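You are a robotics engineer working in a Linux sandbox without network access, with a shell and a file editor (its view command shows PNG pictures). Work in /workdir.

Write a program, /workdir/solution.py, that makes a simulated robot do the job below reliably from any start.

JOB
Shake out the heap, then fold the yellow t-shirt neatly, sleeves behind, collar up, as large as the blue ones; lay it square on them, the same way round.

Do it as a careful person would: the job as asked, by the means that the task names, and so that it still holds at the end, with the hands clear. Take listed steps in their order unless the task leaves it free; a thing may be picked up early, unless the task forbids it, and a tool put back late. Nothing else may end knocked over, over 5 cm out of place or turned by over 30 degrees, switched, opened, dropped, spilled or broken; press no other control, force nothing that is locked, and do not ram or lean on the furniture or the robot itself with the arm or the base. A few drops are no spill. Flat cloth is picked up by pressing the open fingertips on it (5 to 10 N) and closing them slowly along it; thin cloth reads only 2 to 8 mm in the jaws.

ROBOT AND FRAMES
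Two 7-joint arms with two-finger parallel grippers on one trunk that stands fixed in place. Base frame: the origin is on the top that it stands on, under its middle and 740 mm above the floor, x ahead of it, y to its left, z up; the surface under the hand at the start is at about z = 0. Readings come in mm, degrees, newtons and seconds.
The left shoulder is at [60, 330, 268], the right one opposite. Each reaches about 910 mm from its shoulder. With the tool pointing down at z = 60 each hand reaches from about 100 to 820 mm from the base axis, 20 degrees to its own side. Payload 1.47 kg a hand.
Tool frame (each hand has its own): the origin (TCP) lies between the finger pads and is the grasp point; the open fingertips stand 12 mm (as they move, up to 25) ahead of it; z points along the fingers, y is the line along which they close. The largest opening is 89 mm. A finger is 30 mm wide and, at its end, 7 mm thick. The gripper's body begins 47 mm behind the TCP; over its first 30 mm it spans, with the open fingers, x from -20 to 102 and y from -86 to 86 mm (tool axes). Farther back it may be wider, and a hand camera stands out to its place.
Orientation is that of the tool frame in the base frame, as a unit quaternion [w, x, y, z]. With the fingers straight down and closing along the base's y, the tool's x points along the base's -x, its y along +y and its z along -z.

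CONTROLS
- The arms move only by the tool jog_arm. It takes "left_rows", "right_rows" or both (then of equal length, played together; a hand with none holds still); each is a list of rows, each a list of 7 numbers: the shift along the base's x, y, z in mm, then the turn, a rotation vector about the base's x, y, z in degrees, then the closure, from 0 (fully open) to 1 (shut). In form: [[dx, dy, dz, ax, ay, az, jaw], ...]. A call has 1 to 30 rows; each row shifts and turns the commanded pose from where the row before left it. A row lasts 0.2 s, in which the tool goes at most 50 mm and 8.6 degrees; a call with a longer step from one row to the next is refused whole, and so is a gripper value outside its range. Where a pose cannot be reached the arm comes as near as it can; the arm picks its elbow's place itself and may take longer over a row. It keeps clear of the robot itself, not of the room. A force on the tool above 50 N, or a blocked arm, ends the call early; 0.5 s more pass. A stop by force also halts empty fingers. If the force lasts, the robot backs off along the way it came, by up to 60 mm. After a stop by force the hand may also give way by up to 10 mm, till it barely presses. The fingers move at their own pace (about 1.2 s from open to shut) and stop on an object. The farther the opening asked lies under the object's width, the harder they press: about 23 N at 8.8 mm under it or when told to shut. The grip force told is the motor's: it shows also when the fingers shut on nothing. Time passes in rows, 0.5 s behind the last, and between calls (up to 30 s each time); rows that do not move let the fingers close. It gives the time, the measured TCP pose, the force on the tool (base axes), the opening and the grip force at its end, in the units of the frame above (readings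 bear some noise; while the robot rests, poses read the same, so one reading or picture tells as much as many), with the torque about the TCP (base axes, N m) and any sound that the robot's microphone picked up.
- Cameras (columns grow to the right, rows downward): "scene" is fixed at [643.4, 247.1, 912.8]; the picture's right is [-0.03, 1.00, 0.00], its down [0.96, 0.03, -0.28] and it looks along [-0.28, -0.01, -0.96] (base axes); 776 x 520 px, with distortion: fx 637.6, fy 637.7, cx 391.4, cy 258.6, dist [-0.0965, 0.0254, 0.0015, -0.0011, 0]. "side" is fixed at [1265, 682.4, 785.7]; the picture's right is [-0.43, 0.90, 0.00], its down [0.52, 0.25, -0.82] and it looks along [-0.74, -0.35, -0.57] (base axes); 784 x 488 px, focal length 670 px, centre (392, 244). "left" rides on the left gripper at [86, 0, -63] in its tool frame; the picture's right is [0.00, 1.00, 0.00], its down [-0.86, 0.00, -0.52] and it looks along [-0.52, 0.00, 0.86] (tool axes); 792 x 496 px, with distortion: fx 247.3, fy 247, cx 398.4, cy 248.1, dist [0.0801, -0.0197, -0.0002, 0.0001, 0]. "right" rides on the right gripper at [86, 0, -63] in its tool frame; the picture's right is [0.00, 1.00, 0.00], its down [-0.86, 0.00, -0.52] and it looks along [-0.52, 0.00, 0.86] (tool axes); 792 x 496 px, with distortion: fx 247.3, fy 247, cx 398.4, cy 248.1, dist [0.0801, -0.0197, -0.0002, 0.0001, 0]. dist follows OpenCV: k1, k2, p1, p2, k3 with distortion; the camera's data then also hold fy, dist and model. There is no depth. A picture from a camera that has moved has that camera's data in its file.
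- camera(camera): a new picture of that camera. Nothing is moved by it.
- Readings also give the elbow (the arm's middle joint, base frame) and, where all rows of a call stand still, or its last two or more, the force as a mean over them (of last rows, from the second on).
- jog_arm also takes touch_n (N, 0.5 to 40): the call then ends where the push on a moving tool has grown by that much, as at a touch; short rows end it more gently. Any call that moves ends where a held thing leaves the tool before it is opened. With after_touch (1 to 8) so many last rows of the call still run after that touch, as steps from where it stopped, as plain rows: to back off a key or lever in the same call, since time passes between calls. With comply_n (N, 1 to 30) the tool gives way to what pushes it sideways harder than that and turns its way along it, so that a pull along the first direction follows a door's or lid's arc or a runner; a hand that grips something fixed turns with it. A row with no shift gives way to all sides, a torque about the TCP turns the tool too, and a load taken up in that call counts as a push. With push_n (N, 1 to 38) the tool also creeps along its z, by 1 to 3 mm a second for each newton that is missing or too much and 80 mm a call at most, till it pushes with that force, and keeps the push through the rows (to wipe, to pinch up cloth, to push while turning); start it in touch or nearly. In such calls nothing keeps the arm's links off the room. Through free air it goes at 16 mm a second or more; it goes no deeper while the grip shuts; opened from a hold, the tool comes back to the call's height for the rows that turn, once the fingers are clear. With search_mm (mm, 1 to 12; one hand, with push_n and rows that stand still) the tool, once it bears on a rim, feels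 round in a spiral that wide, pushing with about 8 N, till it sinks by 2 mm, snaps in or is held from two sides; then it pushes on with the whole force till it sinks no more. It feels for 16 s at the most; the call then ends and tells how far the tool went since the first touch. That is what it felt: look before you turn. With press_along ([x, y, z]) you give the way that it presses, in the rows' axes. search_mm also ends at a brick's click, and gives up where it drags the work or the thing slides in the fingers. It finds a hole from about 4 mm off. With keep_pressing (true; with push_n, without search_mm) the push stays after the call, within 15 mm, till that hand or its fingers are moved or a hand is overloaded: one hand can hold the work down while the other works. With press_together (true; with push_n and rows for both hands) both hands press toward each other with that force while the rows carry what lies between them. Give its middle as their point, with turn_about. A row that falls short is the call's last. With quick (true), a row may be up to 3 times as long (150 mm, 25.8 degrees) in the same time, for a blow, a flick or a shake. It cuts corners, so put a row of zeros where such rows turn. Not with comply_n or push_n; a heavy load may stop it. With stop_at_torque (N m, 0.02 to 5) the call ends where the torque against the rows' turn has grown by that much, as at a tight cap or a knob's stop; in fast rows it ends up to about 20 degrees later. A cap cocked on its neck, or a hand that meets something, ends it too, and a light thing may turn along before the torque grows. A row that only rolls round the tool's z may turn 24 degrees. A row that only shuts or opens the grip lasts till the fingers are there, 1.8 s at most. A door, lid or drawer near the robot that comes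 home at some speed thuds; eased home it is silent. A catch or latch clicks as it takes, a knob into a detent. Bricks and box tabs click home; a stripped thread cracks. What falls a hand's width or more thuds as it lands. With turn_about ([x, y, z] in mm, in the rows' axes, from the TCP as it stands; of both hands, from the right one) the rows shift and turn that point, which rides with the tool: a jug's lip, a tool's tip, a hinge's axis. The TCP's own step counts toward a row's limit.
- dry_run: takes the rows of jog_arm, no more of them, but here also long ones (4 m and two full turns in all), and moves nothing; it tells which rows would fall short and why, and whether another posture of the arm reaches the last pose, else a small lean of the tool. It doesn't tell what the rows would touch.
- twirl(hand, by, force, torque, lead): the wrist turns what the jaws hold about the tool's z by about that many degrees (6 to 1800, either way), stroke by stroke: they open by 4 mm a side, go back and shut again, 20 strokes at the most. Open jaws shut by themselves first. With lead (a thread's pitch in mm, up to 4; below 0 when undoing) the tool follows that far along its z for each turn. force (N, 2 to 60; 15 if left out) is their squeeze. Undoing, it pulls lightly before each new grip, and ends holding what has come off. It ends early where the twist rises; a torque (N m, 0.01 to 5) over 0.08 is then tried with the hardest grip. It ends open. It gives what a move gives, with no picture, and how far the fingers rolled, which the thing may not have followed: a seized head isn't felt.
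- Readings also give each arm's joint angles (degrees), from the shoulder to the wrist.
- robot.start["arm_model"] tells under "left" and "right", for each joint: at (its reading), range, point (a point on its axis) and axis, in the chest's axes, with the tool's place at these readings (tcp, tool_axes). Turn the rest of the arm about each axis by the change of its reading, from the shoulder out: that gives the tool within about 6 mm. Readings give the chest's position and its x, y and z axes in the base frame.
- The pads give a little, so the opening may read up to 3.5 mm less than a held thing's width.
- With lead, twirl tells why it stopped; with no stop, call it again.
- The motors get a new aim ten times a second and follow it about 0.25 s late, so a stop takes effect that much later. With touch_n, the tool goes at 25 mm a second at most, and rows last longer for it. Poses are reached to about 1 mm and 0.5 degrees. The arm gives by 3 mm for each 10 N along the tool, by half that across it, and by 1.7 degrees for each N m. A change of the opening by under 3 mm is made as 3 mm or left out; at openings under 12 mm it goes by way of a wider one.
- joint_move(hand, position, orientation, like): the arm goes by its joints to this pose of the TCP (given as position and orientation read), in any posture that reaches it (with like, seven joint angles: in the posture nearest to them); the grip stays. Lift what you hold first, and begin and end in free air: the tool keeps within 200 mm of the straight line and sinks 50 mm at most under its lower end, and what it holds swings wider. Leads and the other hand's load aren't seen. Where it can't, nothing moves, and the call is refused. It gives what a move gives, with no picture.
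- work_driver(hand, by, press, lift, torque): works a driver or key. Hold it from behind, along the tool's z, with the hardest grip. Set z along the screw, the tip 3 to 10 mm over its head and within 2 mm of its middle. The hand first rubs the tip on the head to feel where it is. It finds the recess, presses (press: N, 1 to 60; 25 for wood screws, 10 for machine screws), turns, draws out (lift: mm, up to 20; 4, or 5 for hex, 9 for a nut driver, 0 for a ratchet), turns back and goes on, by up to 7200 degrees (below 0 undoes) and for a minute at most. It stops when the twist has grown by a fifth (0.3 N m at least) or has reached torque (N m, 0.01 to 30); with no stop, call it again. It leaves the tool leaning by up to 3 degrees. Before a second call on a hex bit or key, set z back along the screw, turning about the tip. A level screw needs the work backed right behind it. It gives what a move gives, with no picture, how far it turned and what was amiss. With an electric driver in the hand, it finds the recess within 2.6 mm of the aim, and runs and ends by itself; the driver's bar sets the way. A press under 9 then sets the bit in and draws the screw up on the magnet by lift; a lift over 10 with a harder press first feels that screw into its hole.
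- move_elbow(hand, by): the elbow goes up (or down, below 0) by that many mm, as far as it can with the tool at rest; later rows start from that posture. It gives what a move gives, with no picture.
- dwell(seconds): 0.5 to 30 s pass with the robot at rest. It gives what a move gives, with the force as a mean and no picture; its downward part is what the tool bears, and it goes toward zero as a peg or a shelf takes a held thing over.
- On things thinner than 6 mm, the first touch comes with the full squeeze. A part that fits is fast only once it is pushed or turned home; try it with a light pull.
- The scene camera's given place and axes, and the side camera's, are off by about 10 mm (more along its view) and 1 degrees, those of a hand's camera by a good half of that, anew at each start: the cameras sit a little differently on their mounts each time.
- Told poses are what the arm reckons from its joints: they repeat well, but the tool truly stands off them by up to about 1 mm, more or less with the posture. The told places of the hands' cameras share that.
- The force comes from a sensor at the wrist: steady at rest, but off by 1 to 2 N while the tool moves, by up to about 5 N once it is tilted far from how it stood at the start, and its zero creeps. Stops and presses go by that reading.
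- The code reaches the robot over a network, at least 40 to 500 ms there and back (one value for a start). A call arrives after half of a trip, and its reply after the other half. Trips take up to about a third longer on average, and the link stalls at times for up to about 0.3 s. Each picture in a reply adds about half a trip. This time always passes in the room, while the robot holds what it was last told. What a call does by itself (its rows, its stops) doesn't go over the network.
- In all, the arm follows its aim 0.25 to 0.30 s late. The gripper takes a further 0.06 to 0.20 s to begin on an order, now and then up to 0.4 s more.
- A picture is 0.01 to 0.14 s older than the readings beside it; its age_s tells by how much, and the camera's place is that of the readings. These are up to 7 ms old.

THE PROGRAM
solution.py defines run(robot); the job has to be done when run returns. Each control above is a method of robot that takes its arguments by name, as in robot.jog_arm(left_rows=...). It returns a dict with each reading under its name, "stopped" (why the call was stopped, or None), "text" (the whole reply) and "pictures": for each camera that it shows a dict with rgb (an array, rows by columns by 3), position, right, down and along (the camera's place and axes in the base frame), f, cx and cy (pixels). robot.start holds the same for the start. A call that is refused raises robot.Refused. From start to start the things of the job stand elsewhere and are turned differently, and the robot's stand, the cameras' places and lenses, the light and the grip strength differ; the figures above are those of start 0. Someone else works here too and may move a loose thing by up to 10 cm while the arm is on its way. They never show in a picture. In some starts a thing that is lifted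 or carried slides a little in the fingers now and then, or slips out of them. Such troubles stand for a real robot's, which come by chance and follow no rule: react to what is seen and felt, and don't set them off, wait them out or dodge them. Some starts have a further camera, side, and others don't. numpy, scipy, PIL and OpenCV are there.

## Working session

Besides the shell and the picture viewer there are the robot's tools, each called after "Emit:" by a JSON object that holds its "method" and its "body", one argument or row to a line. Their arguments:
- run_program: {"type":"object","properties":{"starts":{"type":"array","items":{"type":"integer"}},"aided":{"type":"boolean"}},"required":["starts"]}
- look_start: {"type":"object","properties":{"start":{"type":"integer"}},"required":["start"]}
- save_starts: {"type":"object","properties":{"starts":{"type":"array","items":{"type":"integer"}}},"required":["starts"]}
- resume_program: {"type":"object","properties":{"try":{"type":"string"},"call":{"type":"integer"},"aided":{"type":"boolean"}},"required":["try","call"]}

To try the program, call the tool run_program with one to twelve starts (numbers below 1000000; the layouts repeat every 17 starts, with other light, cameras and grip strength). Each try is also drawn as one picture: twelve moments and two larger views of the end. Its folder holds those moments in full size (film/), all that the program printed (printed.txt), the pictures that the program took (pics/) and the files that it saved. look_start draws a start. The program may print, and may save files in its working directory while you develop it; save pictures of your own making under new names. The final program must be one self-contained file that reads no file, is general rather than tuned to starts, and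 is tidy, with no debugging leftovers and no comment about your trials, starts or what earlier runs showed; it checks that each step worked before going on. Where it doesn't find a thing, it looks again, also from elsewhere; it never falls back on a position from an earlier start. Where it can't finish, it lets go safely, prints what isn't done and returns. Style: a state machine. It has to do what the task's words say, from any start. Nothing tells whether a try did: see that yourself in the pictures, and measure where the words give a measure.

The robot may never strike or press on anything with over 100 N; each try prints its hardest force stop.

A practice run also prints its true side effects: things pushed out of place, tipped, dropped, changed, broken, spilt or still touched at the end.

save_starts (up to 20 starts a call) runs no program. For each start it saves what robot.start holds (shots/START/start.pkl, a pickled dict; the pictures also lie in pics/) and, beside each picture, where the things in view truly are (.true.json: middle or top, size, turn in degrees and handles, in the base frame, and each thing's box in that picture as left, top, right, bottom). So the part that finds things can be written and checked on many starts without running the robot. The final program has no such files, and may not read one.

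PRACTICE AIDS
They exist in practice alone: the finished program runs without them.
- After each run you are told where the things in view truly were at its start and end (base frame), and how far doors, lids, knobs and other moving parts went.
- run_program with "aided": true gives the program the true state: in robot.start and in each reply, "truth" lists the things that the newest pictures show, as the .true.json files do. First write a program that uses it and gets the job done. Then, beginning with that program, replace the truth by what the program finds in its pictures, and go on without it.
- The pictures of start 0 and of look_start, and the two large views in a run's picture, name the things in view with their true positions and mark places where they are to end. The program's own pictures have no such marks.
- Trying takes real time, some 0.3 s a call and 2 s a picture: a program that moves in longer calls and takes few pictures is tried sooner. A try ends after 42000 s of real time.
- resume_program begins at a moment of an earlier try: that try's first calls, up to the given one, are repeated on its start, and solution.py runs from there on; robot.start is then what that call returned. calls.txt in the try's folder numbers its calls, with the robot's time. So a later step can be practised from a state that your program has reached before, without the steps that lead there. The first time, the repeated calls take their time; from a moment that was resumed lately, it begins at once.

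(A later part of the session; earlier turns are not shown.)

View /tmp/m1.jpg

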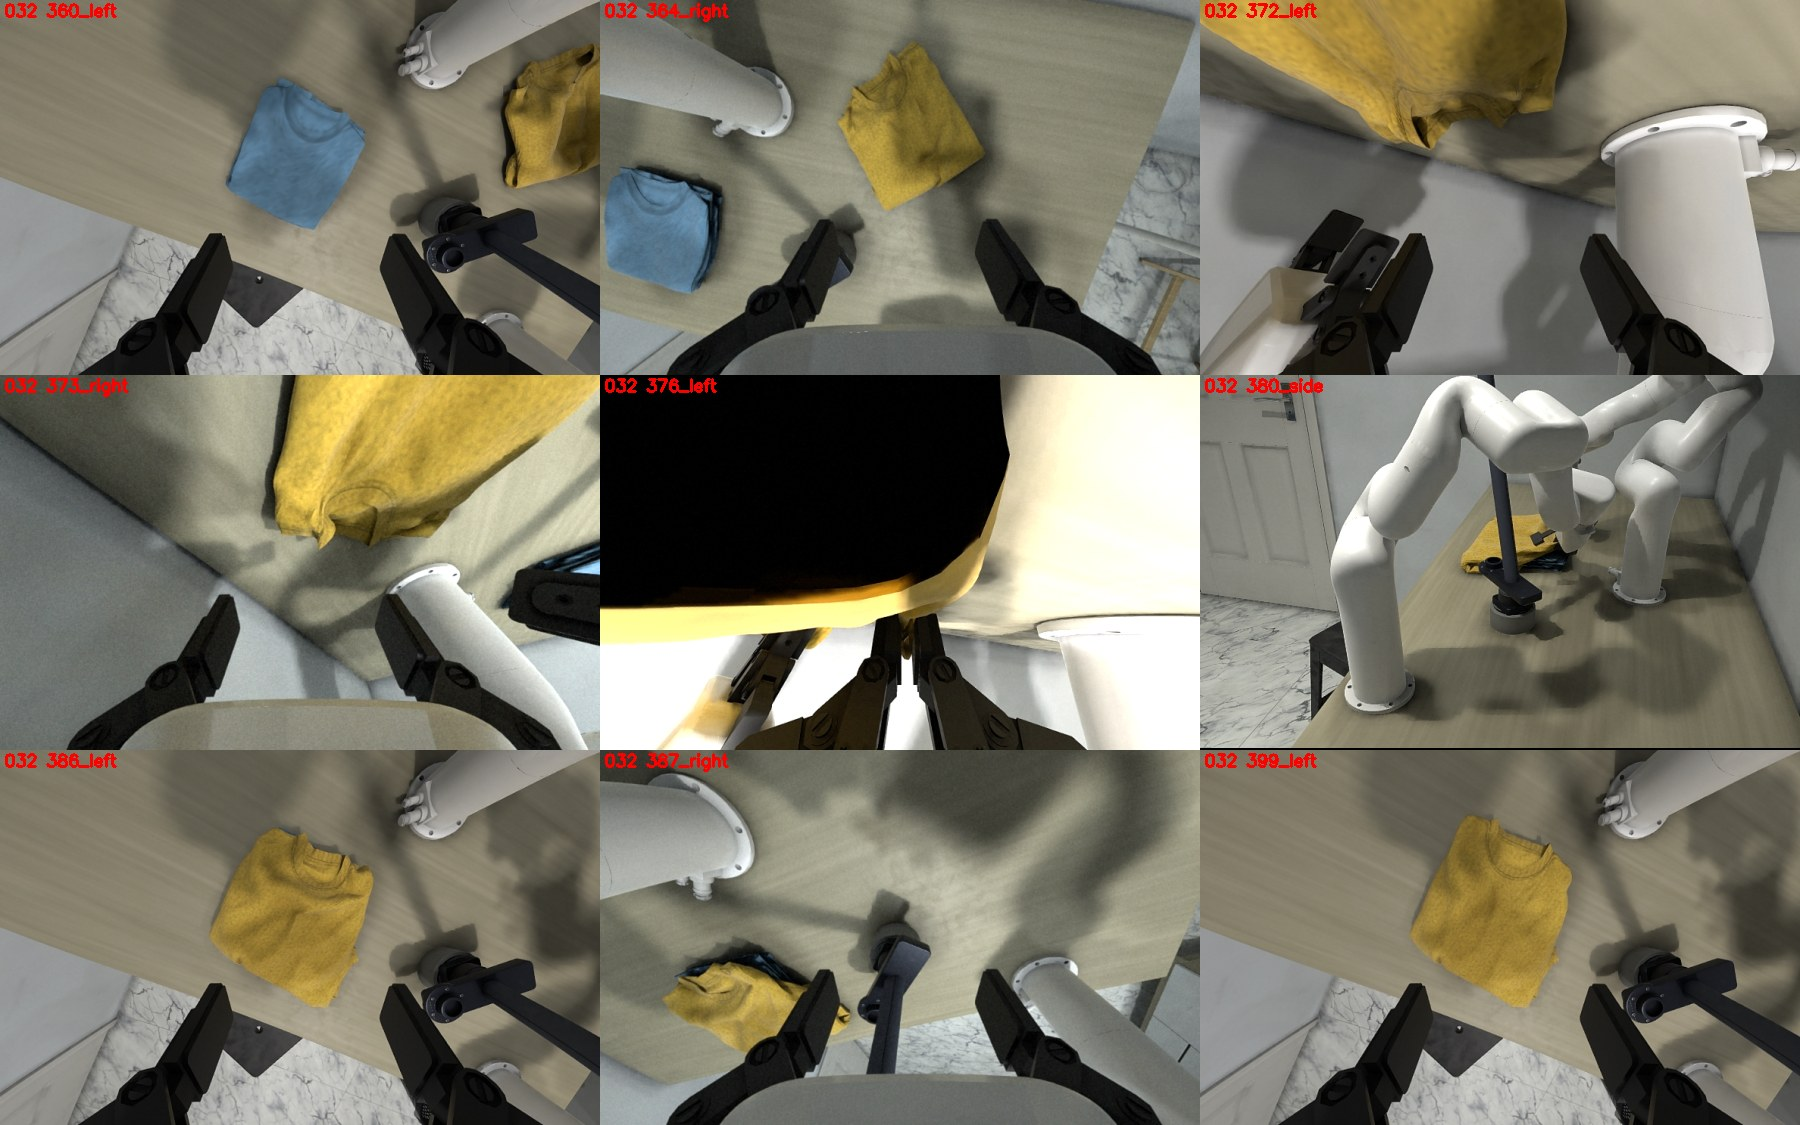

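View /tmp/m2.jpg

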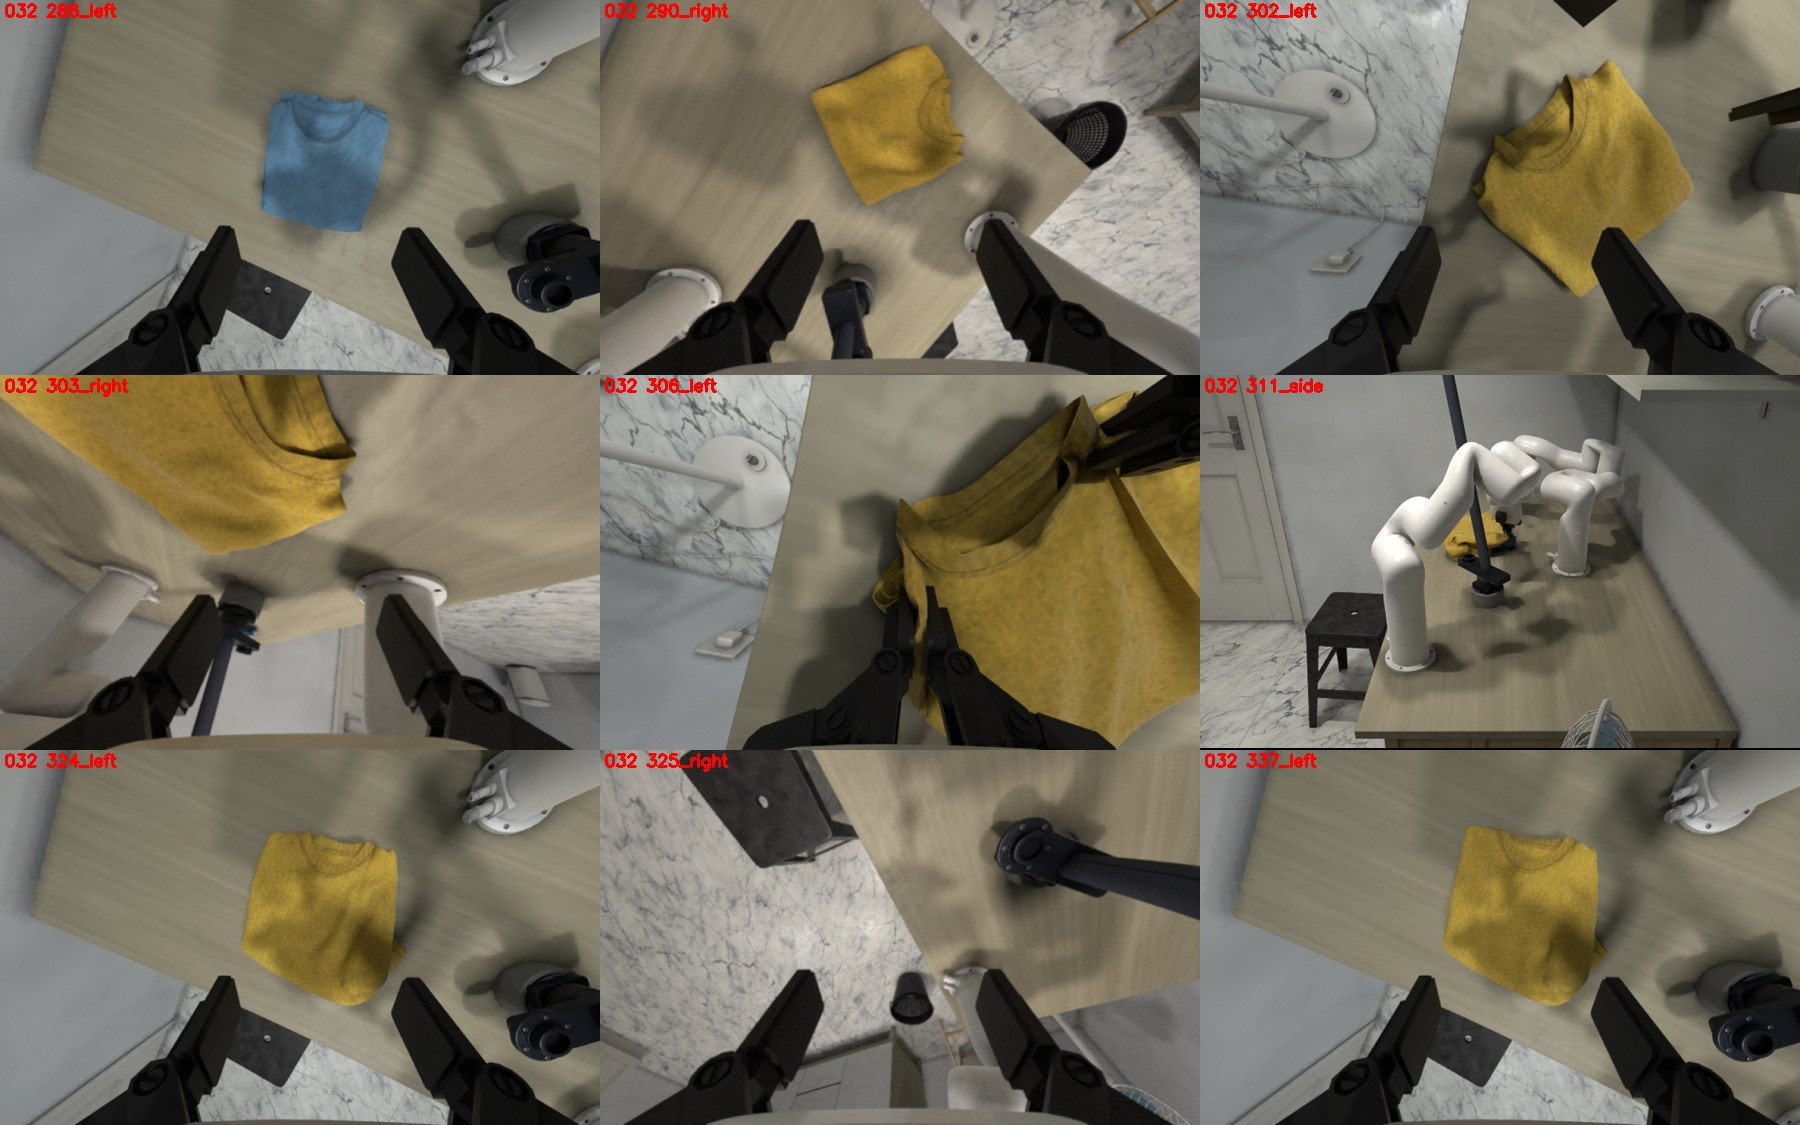

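```bash
cd /workdir; cat /tmp/p6.py; echo ------; cat /tmp/p7.py; ls runs/032_start105/film; for f in /tmp/mock_14:1.txt /tmp/mock_15:1.txt /tmp/mock_14:2.txt /tmp/mock_15:2.txt /tmp/mock_14:3.txt /tmp/mock_15:3.txt; do echo $f; tail -2 $f | cut -c1-200; done
```

```text
import sys; sys.path.insert(0,'/workdir/dev')
from views import *
import re,os
def collect():
    out=[]
    for run,no in [('019_start3',3),('025_start36',36),('025_start43',43),('025_start35',35),('025_start38',38),('025_start34',34),('031_start111',111),('031_start113',113),('031_start106',106)]:
        lines=open(f'/workdir/runs/{run}/printed.txt',errors='ignore').read().split('\n'); last=0; V=None
        for i,l in enumerate(lines):
            m=re.match(r'(\d+) camera',l)
            if m: last=int(m[1])
            m=re.search(r'PILE \[([^\]]*)\] ([\d.]+)',l)
            if m: pile=Box(np.array(m[1].split(),float),float(m[2]),(215,244),41)
            if 'PACKET at' in l or (no==106 and 'not neat' in l):
                V=V or run_views(run,no)
                vs=[(load(),t) for n,cam,load,t in V if last-3<n<=last]; T=[t for t in vs[0][1] or [] if 'yellow' in t['name']]
                m=re.search(r'own \[([^\]]*)\] ([\d.]+)',l)
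                if m: own=np.array(m[1].split()+[0],float); ang=float(m[2])
                elif no==106: own,ang=np.array(T[0]['centre'])*[1,1,0],95
                else: continue
                m=re.search(r'pile \[([^\]]*)\] ([\d.]+)',l)
                if m: pile=Box(np.array(m[1].split()+[0],float),float(m[2]),(215,244),41)
                out.append((no,last,own,ang,(pile.origin,pile.angle),T and T[0],[v.__dict__ for v,_ in vs[:2]]))
    return out
if not os.path.exists('/workdir/data/packs2.pkl'): pickle.dump(collect(),open('/workdir/data/packs2.pkl','wb'))
def packs():
    for no,n,own,ang,pile,T,vs in pickle.load(open('/workdir/data/packs2.pkl','rb')):
        views=[]
        for d in vs: v=View.__new__(View); v.__dict__.update(d); views.append(v)
        room=Room(*ROOMS[no%17]); room.pile=Box(*pile,(215,244),41); e=Eyes.__new__(Eyes); e.room=room
        o=e.yellow(own,400,views[:1],PACKET_HEIGHT,OVERHANG); yield no,n,o,o.box().facing(ang),views,room,T
if __name__=='__main__':
    ims=[]
    for no,n,o,b,views,room,T in packs():
        v=views[0]; h=room.ground(b.origin)+PACKET_HEIGHT; line=np.arange(-160,160,1.)
        cells=b.at(np.stack(np.meshgrid(line,-line),-1))+h*UP; im=cv2.remap(v.rgb,v.project(cells),None,cv2.INTER_CUBIC)
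        sh=cv2.GaussianBlur(np.log(im.mean(2,dtype=np.float32)+5),(0,0),1.6); dark=cv2.morphologyEx(sh,cv2.MORPH_BLACKHAT,cv2.getStructuringElement(cv2.MORPH_ELLIPSE,(15,15)))
        inner=(o.inside(cells)>10)&(-line[:,None]<b.size[1]/2-95)
        print(no,n,b.size,'fill %.3f'%(o.area/b.size.prod()),'corners',(-o.inside(b.corners())).round(),'out %.0f'%b.outside(o.rim).max(),'top',T and T['top_z'],'dark',[(dark[inner]>t).sum() for t in (.08,.12,.2)],'tips %.0f'%(b.local(o.rim)[:,1].max()-b.size[1]/2))
        im=np.clip(im[...,::-1]*(150/np.median(im.max(2))),0,255).astype('u1').copy(); im[inner&(dark>.12)]=(0,0,255); s=(b.size/2).astype(int); cv2.rectangle(im,tuple(map(int,160-s)),tuple(map(int,160+s)),(255,255,255),1); cv2.putText(im,f'{no} {n}',(5,20),0,.6,(255,255,255),2); ims.append(im)
    while len(ims)%5: ims.append(ims[0]*0)
    cv2.imwrite('/tmp/m.jpg',np.vstack([np.hstack(ims[i:i+5]) for i in range(0,len(ims),5)]))
------
import sys; sys.path.insert(0,'/tmp'); sys.path.insert(0,'/workdir/dev')
from p6 import *
for no,n,o,b,views,room,T in packs():
    p=packet_box(o,b.angle); f=packet_flaws(o,views,p,room.pile.size,room.ground(p.origin)+PACKET_HEIGHT)
    print(no,n,p.size.round(),T and T.get('size',''),' '.join('%s %.2f'%(k[:4],v) for k,v in f.items()),'onpile' if room.ground(p.origin)>30 else '')
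00_0s.png
01_37s.png
02_115s.png
03_160s.png
04_213s.png
05_302s.png
06_407s.png
07_537s.png
08_620s.png
09_720s.png
10_790s.png
11_844s.png
/tmp/mock_14:1.txt
Not done: the yellow shirt does not lie folded on the pile. Stopped while shaking the shirt out: the shirt has been handled 20 times.
=== END 14:1 extent [  64.2 -152.1] [405.1 279.5] sim 993 s, real 540 s
/tmp/mock_15:1.txt
Not done: the yellow shirt does not lie folded on the pile. Stopped while shaking the shirt out: the shirt has been handled 20 times.
=== END 15:1 extent [ 443.7 -182.8] [900.6 262.8] sim 913 s, real 1018 s
/tmp/mock_14:2.txt
Not done: the yellow shirt does not lie folded on the pile. Stopped while shaking the shirt out: the shirt has been handled 20 times.
=== END 14:2 extent [ -27.2 -228.6] [391.7 223.2] sim 1003 s, real 609 s
/tmp/mock_15:2.txt
Not done: the yellow shirt does not lie folded on the pile. Stopped while shaking the shirt out: the shirt has been handled 20 times.
=== END 15:2 extent [-193.6  -63.3] [255.  433.2] sim 1065 s, real 2003 s
/tmp/mock_14:3.txt
Not done: the yellow shirt does not lie folded on the pile. Stopped while shaking the shirt out: the shirt has been handled 20 times.
=== END 14:3 extent [  64.3 -139.3] [406.3 300. ] sim 971 s, real 491 s
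/tmp/mock_15:3.txt
Not done: the yellow shirt does not lie folded on the pile. Stopped while shaking the shirt out: the shirt has been handled 20 times.
=== END 15:3 extent [ 54.6 107.1] [534.4 389.2] sim 932 s, real 1990 s
```

```bash
cd /workdir; export OPENBLAS_NUM_THREADS=1; for s in 114 104 112 128; do ls runs/032_start$s/pics | grep png | tail -14 | tr '\n' ' '; echo; done; cat dev/hooks.py | head -150
```

```text
228_side.png 237_left.png 238_right.png 239_scene.png 241_right.png 242_left.png 243_scene.png 252_left.png 253_right.png 256_left.png 259_side.png 265_left.png 266_right.png 267_scene.png 
291_side.png 302_right.png 303_left.png 304_scene.png 308_left.png 309_right.png 310_scene.png 317_left.png 318_right.png 321_left.png 325_side.png 334_right.png 335_left.png 336_scene.png 
330_left.png 331_scene.png 338_left.png 341_left.png 343_side.png 351_right.png 352_left.png 353_scene.png 361_left.png 364_left.png 366_side.png 374_right.png 375_left.png 376_scene.png 
188_side.png 196_right.png 197_left.png 198_scene.png 204_right.png 205_left.png 206_scene.png 211_left.png 212_right.png 215_left.png 220_side.png 229_right.png 230_left.png 231_scene.png 
"""the program with logging and chart pictures"""
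import sys; sys.path.insert(0,'/workdir/dev')
import lib,traceback
from lib import *
from aid import Logged,chart_picture
QUIET=False; import os; lib.MOST_HANDLINGS=int(os.environ.get("MOST",40))
R1=lambda v:np.round(np.asarray(v,float)).astype(int).tolist()
def timed(cls,name,show):
    f=getattr(cls,name)
    def g(s,*a,**k):
        t=time.process_time()
        try: r=f(s,*a,**k)
        except Trouble as e: print('  %s FAILED %s %.0fs'%(name.upper(),e,time.process_time()-t),flush=True); raise
        text=show(s,r,*a,**k)
        if text: print('  %s %s %.0fs'%(name.upper(),text,time.process_time()-t),flush=True)
        return r
    setattr(cls,name,g)
def brief(c): return 'strain %.1f cost %.0f '%(c.strain,c.cost)+' '.join('%s%s>%s lean %d'%(h[0],R1(c.poses(1)[h][0]),R1(c.poses(c.count-3)[h][0]),np.degrees(np.arccos(-c.poses(1)[h][1][2,2]))) for h in c.hands)
timed(Spots,'rehearse',lambda s,r,f:'%s %d folding %.1f'%(R1(f.origin[:2]),f.angle%360,s.folding[s.nearness(f).argmax()]))
timed(Eyes,'aim',lambda s,r,h,*a:'%s %s'%(h,r[:2]))
timed(Handler,'pinch',lambda s,r,c:' '.join('%s w%.1f z%.0f'%(h[0],s.body.width(h),s.body.pose(h)[0][2]) for h in c.hands))
timed(Handler,'stretch',lambda s,r,c,k:'span %.0f'%norm(s.body.pose('left')[0]-s.body.pose('right')[0]))
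neck=lib.find_neckline
def spy_neck(views,frame,top,height):
    r=neck(views,frame,top,height); print('  NECK top %.0f contrast %.3f'%(top,r)); return r
lib.find_neckline=spy_neck
timed(Handler,'room_for',lambda s,r,h,w:'%s %s of %s'%(h,R1(r),R1(w)) if abs(w[2])>1 else '')
go_on=Course.go_on
def spy_go_on(c,key,postures):
    at=int(np.argmin(np.abs(c.stages-key))); dq={h[0]:R1(np.degrees(postures[h]-c.postures[h][at])) for h in c.hands}; before=c.strain; r=go_on(c,key,postures)
    if c.strain>5 or max(np.abs(d).max() for d in dq.values())>14:
        print('  GO_ON key %d strain %.1f (planned %.1f) dq'%(key,c.strain,before),dq,{h[0]:R1(np.degrees(postures[h])) for h in c.hands},flush=True)
        if c.strain>10: pickle.dump(c,open('course%d.pkl'%(time.time()%1e5),'wb'))
    return r
Course.go_on=spy_go_on
class Watch(Job):
    def __init__(s,robot):
        super().__init__(robot); s.k=0; s.robot=robot; s.t0=time.time(); print('room',bearing(s.room.axes[0]).round(),round(s.room.end),round(s.room.wall))
    def report(s,trouble):
        print('  TROUBLE',repr(trouble),flush=True)
        if isinstance(trouble,(ValueError,IndexError)): traceback.print_exc(file=sys.stdout)
    def save(s,tag,lines=(),marks=(),half=330,centre=None):
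        c=Chart(s.outline.centre if centre is None else centre,half,[v for v,_ in s.outline.grid.layers],s.room,s.outline.grid.height,s.outline.grid.overhang,half/220); im=chart_picture(c,s.outline,marks); n=len(im)-1
        px=lambda p:(n-c.index(p)[...,::-1]).round().astype('i4')
        for l in lines:
            if len(l)==4: cv2.polylines(im,[px(l)],True,(255,255,0),1)
            else:
                for p in px(l): cv2.circle(im,tuple(map(int,p)),1,(255,255,0),-1)
        s.k+=1; cv2.putText(im,f'{s.k} {tag}',(4,16),0,.55,(255,255,255),2); cv2.imwrite(f'c{s.k:02d}.jpg',im)
        pickle.dump((tag,s.outline.grid.origin,s.outline.grid.step,np.packbits(s.outline.mask),s.outline.mask.shape,getattr(s.robot,'yellow',None),getattr(s.robot,'n',0)),open('seen.pkl','ab'))
    def cross(s):
        t=getattr(s.robot,'yellow',None)
        if not t or 'own_corners' not in t: return 0
        H1,H2,S1,S2=np.array(t['own_corners']); return np.cross(H1-H2,np.array(t['neck'])-H2)[2]/1000
    def truth(s):
        t=getattr(s.robot,'yellow',None)
        return 'TRUE open %s top %s cross %.0f'%(t.get('lies_open'),t.get('top_z'),s.cross()) if t else ''
    def find_pile(s):
        r=super().find_pile(); p=s.room.pile; print('  PILE',p.origin,round(p.angle,1),p.size,getattr(s.robot,'blue','')); return r
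    def plan_ahead(s):
        p=s.spread
        if s.folds is None: print('  SEE %d area %.0f open %d flat %d face %d'%(s.k+1,s.outline.area,p.open,p.flat,p.face),np.array(getattr(p,'flaws',[])),p.frame and (R1(p.frame.origin[:2]),round(p.frame.angle%360)),s.truth(),'clock %.0f'%(time.time()-s.t0),flush=True)
        super().plan_ahead()
    def shake_out(s):
        plan=s.shaker.plan
        def spy(*a):
            t=time.process_time(); r=choice,laying,c=plan(*a); name=([k for k,v in HOLDS.items() if v is choice.hold]+['swap' if choice.hold is SWAP else 'one'])[0]
            print('  HOLD',name,'sure %.2f'%choice.sureness,'straight'*bool(choice.straight),'spot',R1(laying.spot.origin[:2]),round(laying.spot.angle),'side',laying.side,'keep',choice.keeping_side(c.grips),'lift',laying.lift,brief(c),'%.0fs'%(time.process_time()-t),flush=True)
            s.save(name+' face%d'%s.spread.face,[s.spread.frame.at(pattern())] if s.spread.frame else [],[(h[0],g.middle) for h,g in c.grips.items()]); return r
        s.shaker.plan=spy
        try: return super().shake_out()
        finally: s.shaker.plan=plan
    def take(s,course,*a):
        if s.folds is not None: print('  TAKE',course.count,'keys',brief(course),flush=True)
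        super().take(course,*a)
    def next_fold(s):
        before=dict(s.folds); r=super().next_fold(); print('  FOLDS',{k:round(v) for k,v in (s.folds or before).items()},r.name,R1(s.frame.origin[:2]),'%.1f'%(s.frame.angle%360),s.truth())
        for side in before: print('    profile',side,*side_profile(s.outline,s.frame,side)[1][::3].astype(int))
        s.save(r.name,[s.frame.at(pattern(before))]); return r
    def check_packet(s):
        r=super().check_packet(); p=s.room.pile; b=s.packet
        print('  PACKET at',p.local(b.origin),'turn %.1f'%wrap(b.angle-p.angle),'size',b.size,'want',p.size,'misfit %.0f'%s.carrier.misfit(b),{k:round(float(v),2) for k,v in packet_flaws(s.outline,[v for v,_ in s.outline.grid.layers],b,p.size,s.room.ground(b.origin)+PACKET_HEIGHT).items()},'own',b.origin[:2],round(b.angle%360,1),'pile',p.origin[:2],round(p.angle,1),'clock %.0f'%(time.time()-s.t0),flush=True)
        t=getattr(s.robot,'yellow',None)
        if t: print('    TRUE',{k:t.get(k) for k in('centre','size','yaw','top_z','neck','corners')},getattr(s.robot,'blue',''))
        s.save(r.name,[b.corners(),p.corners()],half=220); return r
def run(robot):
    try: Watch(robot if QUIET else Logged(robot)).run()
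    except Exception: traceback.print_exc(file=sys.stdout)
```

```bash
cd /workdir; export OPENBLAS_NUM_THREADS=1; cat > /tmp/p8.py <<'E'
import sys; sys.path.insert(0,'/workdir/dev')
from views import *
import re,os
def collect(runs):
    out=[]
    for run,no in runs:
        lines=open(f'/workdir/runs/{run}/printed.txt',errors='ignore').read().split('\n'); last=0; V=None; k=0
        for i,l in enumerate(lines):
            m=re.match(r'(\d+) camera',l)
            if m: last=int(m[1])
            if 'PACKET at' in l:
                k+=1
                if k>2: break
                V=V or run_views(run,no)
                vs=[(load(),t) for n,cam,load,t in V if last-3<n<=last]; T=[t for t in vs[0][1] or [] if 'yellow' in t['name']]; B=[t for t in vs[0][1] or [] if 'blue' in t['name']]
                m=re.search(r'own \[([^\]]*)\] ([\d.]+)',l)
                own=np.array(m[1].split()+[0],float); ang=float(m[2])
                m=re.search(r'pile \[([^\]]*)\] ([\d.]+)',l)
                pile=Box(np.array(m[1].split()+[0],float),float(m[2]),(215,244),41)
                out.append((no,last,own,ang,(pile.origin,pile.angle),T and T[0],B,[v.__dict__ for v,_ in vs[:2]]))
    return out
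if __name__=='__main__':
    runs=[(r,int(r.split('start')[1])) for r in sys.argv[1:]]
    ims=[]
    for no,n,own,ang,pile,T,B,vs in collect(runs):
        v=View.__new__(View); v.__dict__.update(vs[0])
        room=Room(*ROOMS[no%17]); room.pile=Box(*pile,(215,244),41); on=room.ground(own)>30
        b=room.pile if on else Box(own,ang,(215,244)); h=room.ground(own)+PACKET_HEIGHT; line=np.arange(-180,180,.8)
        cells=b.at(np.stack(np.meshgrid(line,-line),-1))+h*UP; im=cv2.remap(v.rgb,v.project(cells),None,cv2.INTER_CUBIC)
        im=np.clip(im[...,::-1]*(150/np.median(im.max(2))),0,255).astype('u1').copy()
        px=lambda p:tuple(map(int,((b.local(np.array(p,float))*[1,-1])+180)/.8))
        cv2.polylines(im,[np.array([px(c) for c in b.corners()])],True,(255,255,255),1)
        for p in T.get('own_corners',[]): cv2.circle(im,px(p),4,(0,0,255),-1)
        for p in T.get('corners',[]): cv2.circle(im,px(p),6,(255,0,0),2)
        cv2.putText(im,f'{no} {n} open {T.get("lies_open")}',(5,20),0,.6,(255,255,255),2); ims.append(im)
        print(no,n,{k:T[k] for k in T if k not in('name','box')}); 
        print('    own local',[np.r_[b.local(np.array(p,float)),p[2]].round().tolist() for p in T.get('own_corners',[])])
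        if on: print('    blue',[{k:t[k] for k in t if k not in('name','box')} for t in B][:1])
    while len(ims)%4: ims.append(ims[0]*0)
    cv2.imwrite('/tmp/m.jpg',np.vstack([np.hstack(ims[i:i+4]) for i in range(0,len(ims),4)]))
E
python /tmp/p8.py 032_start{105,118,114,104,112,128} | cut -c1-420
```

```text
105 319 {'centre': [266.0, 121.0, 16.0], 'corners': [[370.0, 15.0, 23.0], [359.0, 242.0, 35.0], [173.0, 216.0, 27.0], [154.0, 21.0, 17.0]], 'top_z': 44.0, 'own_corners': [[268.0, 193.0, 16.0], [283.0, 213.0, 14.0], [252.0, 144.0, 8.0], [241.0, 169.0, 30.0]], 'lies_open': 0.28, 'neck': [276.0, 249.0, 2.0]}
    own local [[-2.0, 58.0, 16.0], [13.0, 78.0, 14.0], [-18.0, 8.0, 8.0], [-29.0, 33.0, 30.0]]
105 339 {'centre': [-271.0, 192.0, 46.0], 'corners': [[-120.0, 259.0, 58.0], [-256.0, 362.0, 64.0], [-427.0, 238.0, 28.0], [-270.0, 15.0, 11.0]], 'top_z': 81.0, 'own_corners': [[-224.0, 218.0, 54.0], [-174.0, 119.0, 15.0], [-243.0, 174.0, 47.0], [-284.0, 271.0, 64.0]], 'lies_open': 0.36, 'neck': [-185.0, 309.0, 47.0]}
    own local [[36.0, 18.0, 54.0], [142.0, -15.0, 15.0], [54.0, -26.0, 47.0], [-44.0, 11.0, 64.0]]
    blue [{'centre': [-262.0, 231.0, 31.0], 'size': [215.0, 244.0, 21.0], 'yaw': -46.0, 'tilt': 0, 'foot_top_z': [21.0, 41.0]}]
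118 249 {'centre': [320.0, -137.0, 14.0], 'corners': [[447.0, -223.0, 2.0], [401.0, -12.0, 22.0], [188.0, -65.0, 9.0], [255.0, -272.0, 29.0]], 'top_z': 43.0, 'own_corners': [[378.0, -235.0, 16.0], [310.0, -246.0, 11.0], [307.0, -116.0, 9.0], [378.0, -111.0, 18.0]], 'lies_open': 0.29, 'neck': [343.0, -256.0, 3.0]}
    own local [[-30.0, 97.0, 16.0], [39.0, 91.0, 11.0], [10.0, -36.0, 9.0], [-60.0, -24.0, 18.0]]
118 280 {'centre': [-296.0, 229.0, 49.0], 'corners': [[-280.0, 79.0, 30.0], [-161.0, 300.0, 65.0], [-328.0, 401.0, 67.0], [-448.0, 246.0, 50.0]], 'top_z': 84.0, 'own_corners': [[-217.0, 258.0, 51.0], [-187.0, 181.0, 16.0], [-289.0, 202.0, 47.0], [-389.0, 291.0, 45.0]], 'lies_open': 0.36, 'neck': [-228.0, 357.0, 43.0]}
    own local [[67.0, 37.0, 51.0], [132.0, -14.0, 16.0], [34.0, -48.0, 47.0], [-98.0, -23.0, 45.0]]
    blue [{'centre': [-295.0, 261.0, 31.0], 'size': [215.0, 244.0, 21.0], 'yaw': -30.0, 'tilt': 0, 'foot_top_z': [21.0, 41.0]}]
114 203 {'centre': [264.0, 77.0, 15.0], 'corners': [[370.0, -17.0, 11.0], [345.0, 199.0, 6.0], [164.0, 178.0, 26.0], [168.0, -37.0, 17.0]], 'top_z': 41.0, 'own_corners': [[227.0, 180.0, 11.0], [280.0, 190.0, 14.0], [313.0, 64.0, 10.0], [271.0, 73.0, 5.0]], 'lies_open': 0.26, 'neck': [234.0, 195.0, 5.0]}
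    own local [[-28.0, 93.0, 11.0], [26.0, 99.0, 14.0], [47.0, -30.0, 10.0], [6.0, -17.0, 5.0]]
114 224 {'centre': [-231.0, 100.0, 56.0], 'corners': [[-207.0, -38.0, 59.0], [-91.0, 147.0, 76.0], [-217.0, 247.0, 66.0], [-376.0, 78.0, 62.0]], 'top_z': 78.0, 'own_corners': [[-195.0, 188.0, 52.0], [-145.0, 172.0, 50.0], [-203.0, 59.0, 54.0], [-256.0, 68.0, 53.0]], 'lies_open': 0.27, 'neck': [-168.0, 209.0, 43.0]}
    own local [[-23.0, 72.0, 52.0], [25.0, 92.0, 50.0], [56.0, -31.0, 54.0], [10.0, -59.0, 53.0]]
    blue [{'centre': [-227.0, 122.0, 31.0], 'size': [215.0, 244.0, 21.0], 'yaw': -40.0, 'tilt': 0, 'foot_top_z': [21.0, 41.0]}]
104 265 {'centre': [525.0, -88.0, 16.0], 'corners': [[669.0, -99.0, 29.0], [555.0, 51.0, 22.0], [380.0, -84.0, 20.0], [500.0, -232.0, 7.0]], 'top_z': 42.0, 'own_corners': [[587.0, 3.0, 11.0], [628.0, -65.0, 9.0], [539.0, -161.0, 10.0], [497.0, -90.0, 5.0]], 'lies_open': 0.26, 'neck': [622.0, -32.0, 5.0]}
    own local [[-32.0, 93.0, 11.0], [47.0, 82.0, 9.0], [65.0, -47.0, 10.0], [-16.0, -35.0, 5.0]]
104 289 {'centre': [-219.0, 92.0, 58.0], 'corners': [[-230.0, -52.0, 60.0], [-76.0, 111.0, 67.0], [-208.0, 235.0, 62.0], [-356.0, 84.0, 71.0]], 'top_z': 92.0, 'own_corners': [[-172.0, 199.0, 58.0], [-133.0, 127.0, 50.0], [-188.0, 27.0, 49.0], [-246.0, 94.0, 47.0]], 'lies_open': 0.27, 'neck': [-131.0, 174.0, 43.0]}
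    own local [[-36.0, 102.0, 58.0], [40.0, 72.0, 50.0], [62.0, -40.0, 49.0], [-25.0, -26.0, 47.0]]
    blue [{'centre': [-211.0, 99.0, 31.0], 'size': [215.0, 244.0, 21.0], 'yaw': -40.0, 'tilt': 0, 'foot_top_z': [21.0, 41.0]}]
112 248 {'centre': [543.0, -61.0, 14.0], 'corners': [[693.0, -50.0, 23.0], [559.0, 80.0, 29.0], [396.0, -66.0, 16.0], [528.0, -206.0, 20.0]], 'top_z': 38.0, 'own_corners': [[606.0, 19.0, 14.0], [635.0, -35.0, 14.0], [560.0, -54.0, 13.0], [595.0, -62.0, 19.0]], 'lies_open': 0.27, 'neck': [633.0, 16.0, 3.0]}
    own local [[-18.0, 90.0, 14.0], [41.0, 74.0, 14.0], [3.0, 6.0, 13.0], [33.0, 27.0, 19.0]]
112 269 {'centre': [-197.0, 135.0, 58.0], 'corners': [[-46.0, 137.0, 63.0], [-140.0, 281.0, 55.0], [-334.0, 182.0, 52.0], [-240.0, 5.0, 52.0]], 'top_z': 89.0, 'own_corners': [[-124.0, 193.0, 44.0], [-126.0, 118.0, 55.0], [-202.0, 100.0, 50.0], [-183.0, 123.0, 67.0]], 'lies_open': 0.29, 'neck': [-84.0, 210.0, 44.0]}
    own local [[-10.0, 70.0, 44.0], [50.0, 25.0, 55.0], [21.0, -47.0, 50.0], [13.0, -18.0, 67.0]]
    blue [{'centre': [-172.0, 147.0, 31.0], 'size': [215.0, 244.0, 21.0], 'yaw': -55.0, 'tilt': 0, 'foot_top_z': [21.0, 41.0]}]
128 171 {'centre': [527.0, -127.0, 15.0], 'corners': [[671.0, -152.0, 2.0], [591.0, 7.0, 11.0], [385.0, -84.0, 20.0], [475.0, -267.0, 16.0]], 'top_z': 39.0, 'own_corners': [[600.0, -45.0, 7.0], [640.0, -122.0, 14.0], [530.0, -99.0, 5.0], [571.0, -121.0, 21.0]], 'lies_open': 0.27, 'neck': [636.0, -79.0, 5.0]}
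    own local [[-38.0, 94.0, 7.0], [49.0, 95.0, 14.0], [-22.0, 7.0, 5.0], [17.0, 33.0, 21.0]]
128 193 {'centre': [-167.0, 109.0, 57.0], 'corners': [[-131.0, -31.0, 52.0], [-30.0, 154.0, 65.0], [-189.0, 256.0, 65.0], [-305.0, 72.0, 61.0]], 'top_z': 81.0, 'own_corners': [[-150.0, 212.0, 50.0], [-81.0, 178.0, 54.0], [-176.0, 105.0, 46.0], [-154.0, 121.0, 58.0]], 'lies_open': 0.28, 'neck': [-107.0, 214.0, 43.0]}
    own local [[-32.0, 88.0, 50.0], [45.0, 90.0, 54.0], [-5.0, -19.0, 46.0], [7.0, 5.0, 58.0]]
    blue [{'centre': [-164.0, 121.0, 31.0], 'size': [215.0, 244.0, 21.0], 'yaw': -29.0, 'tilt': 0, 'foot_top_z': [21.0, 41.0]}]
```

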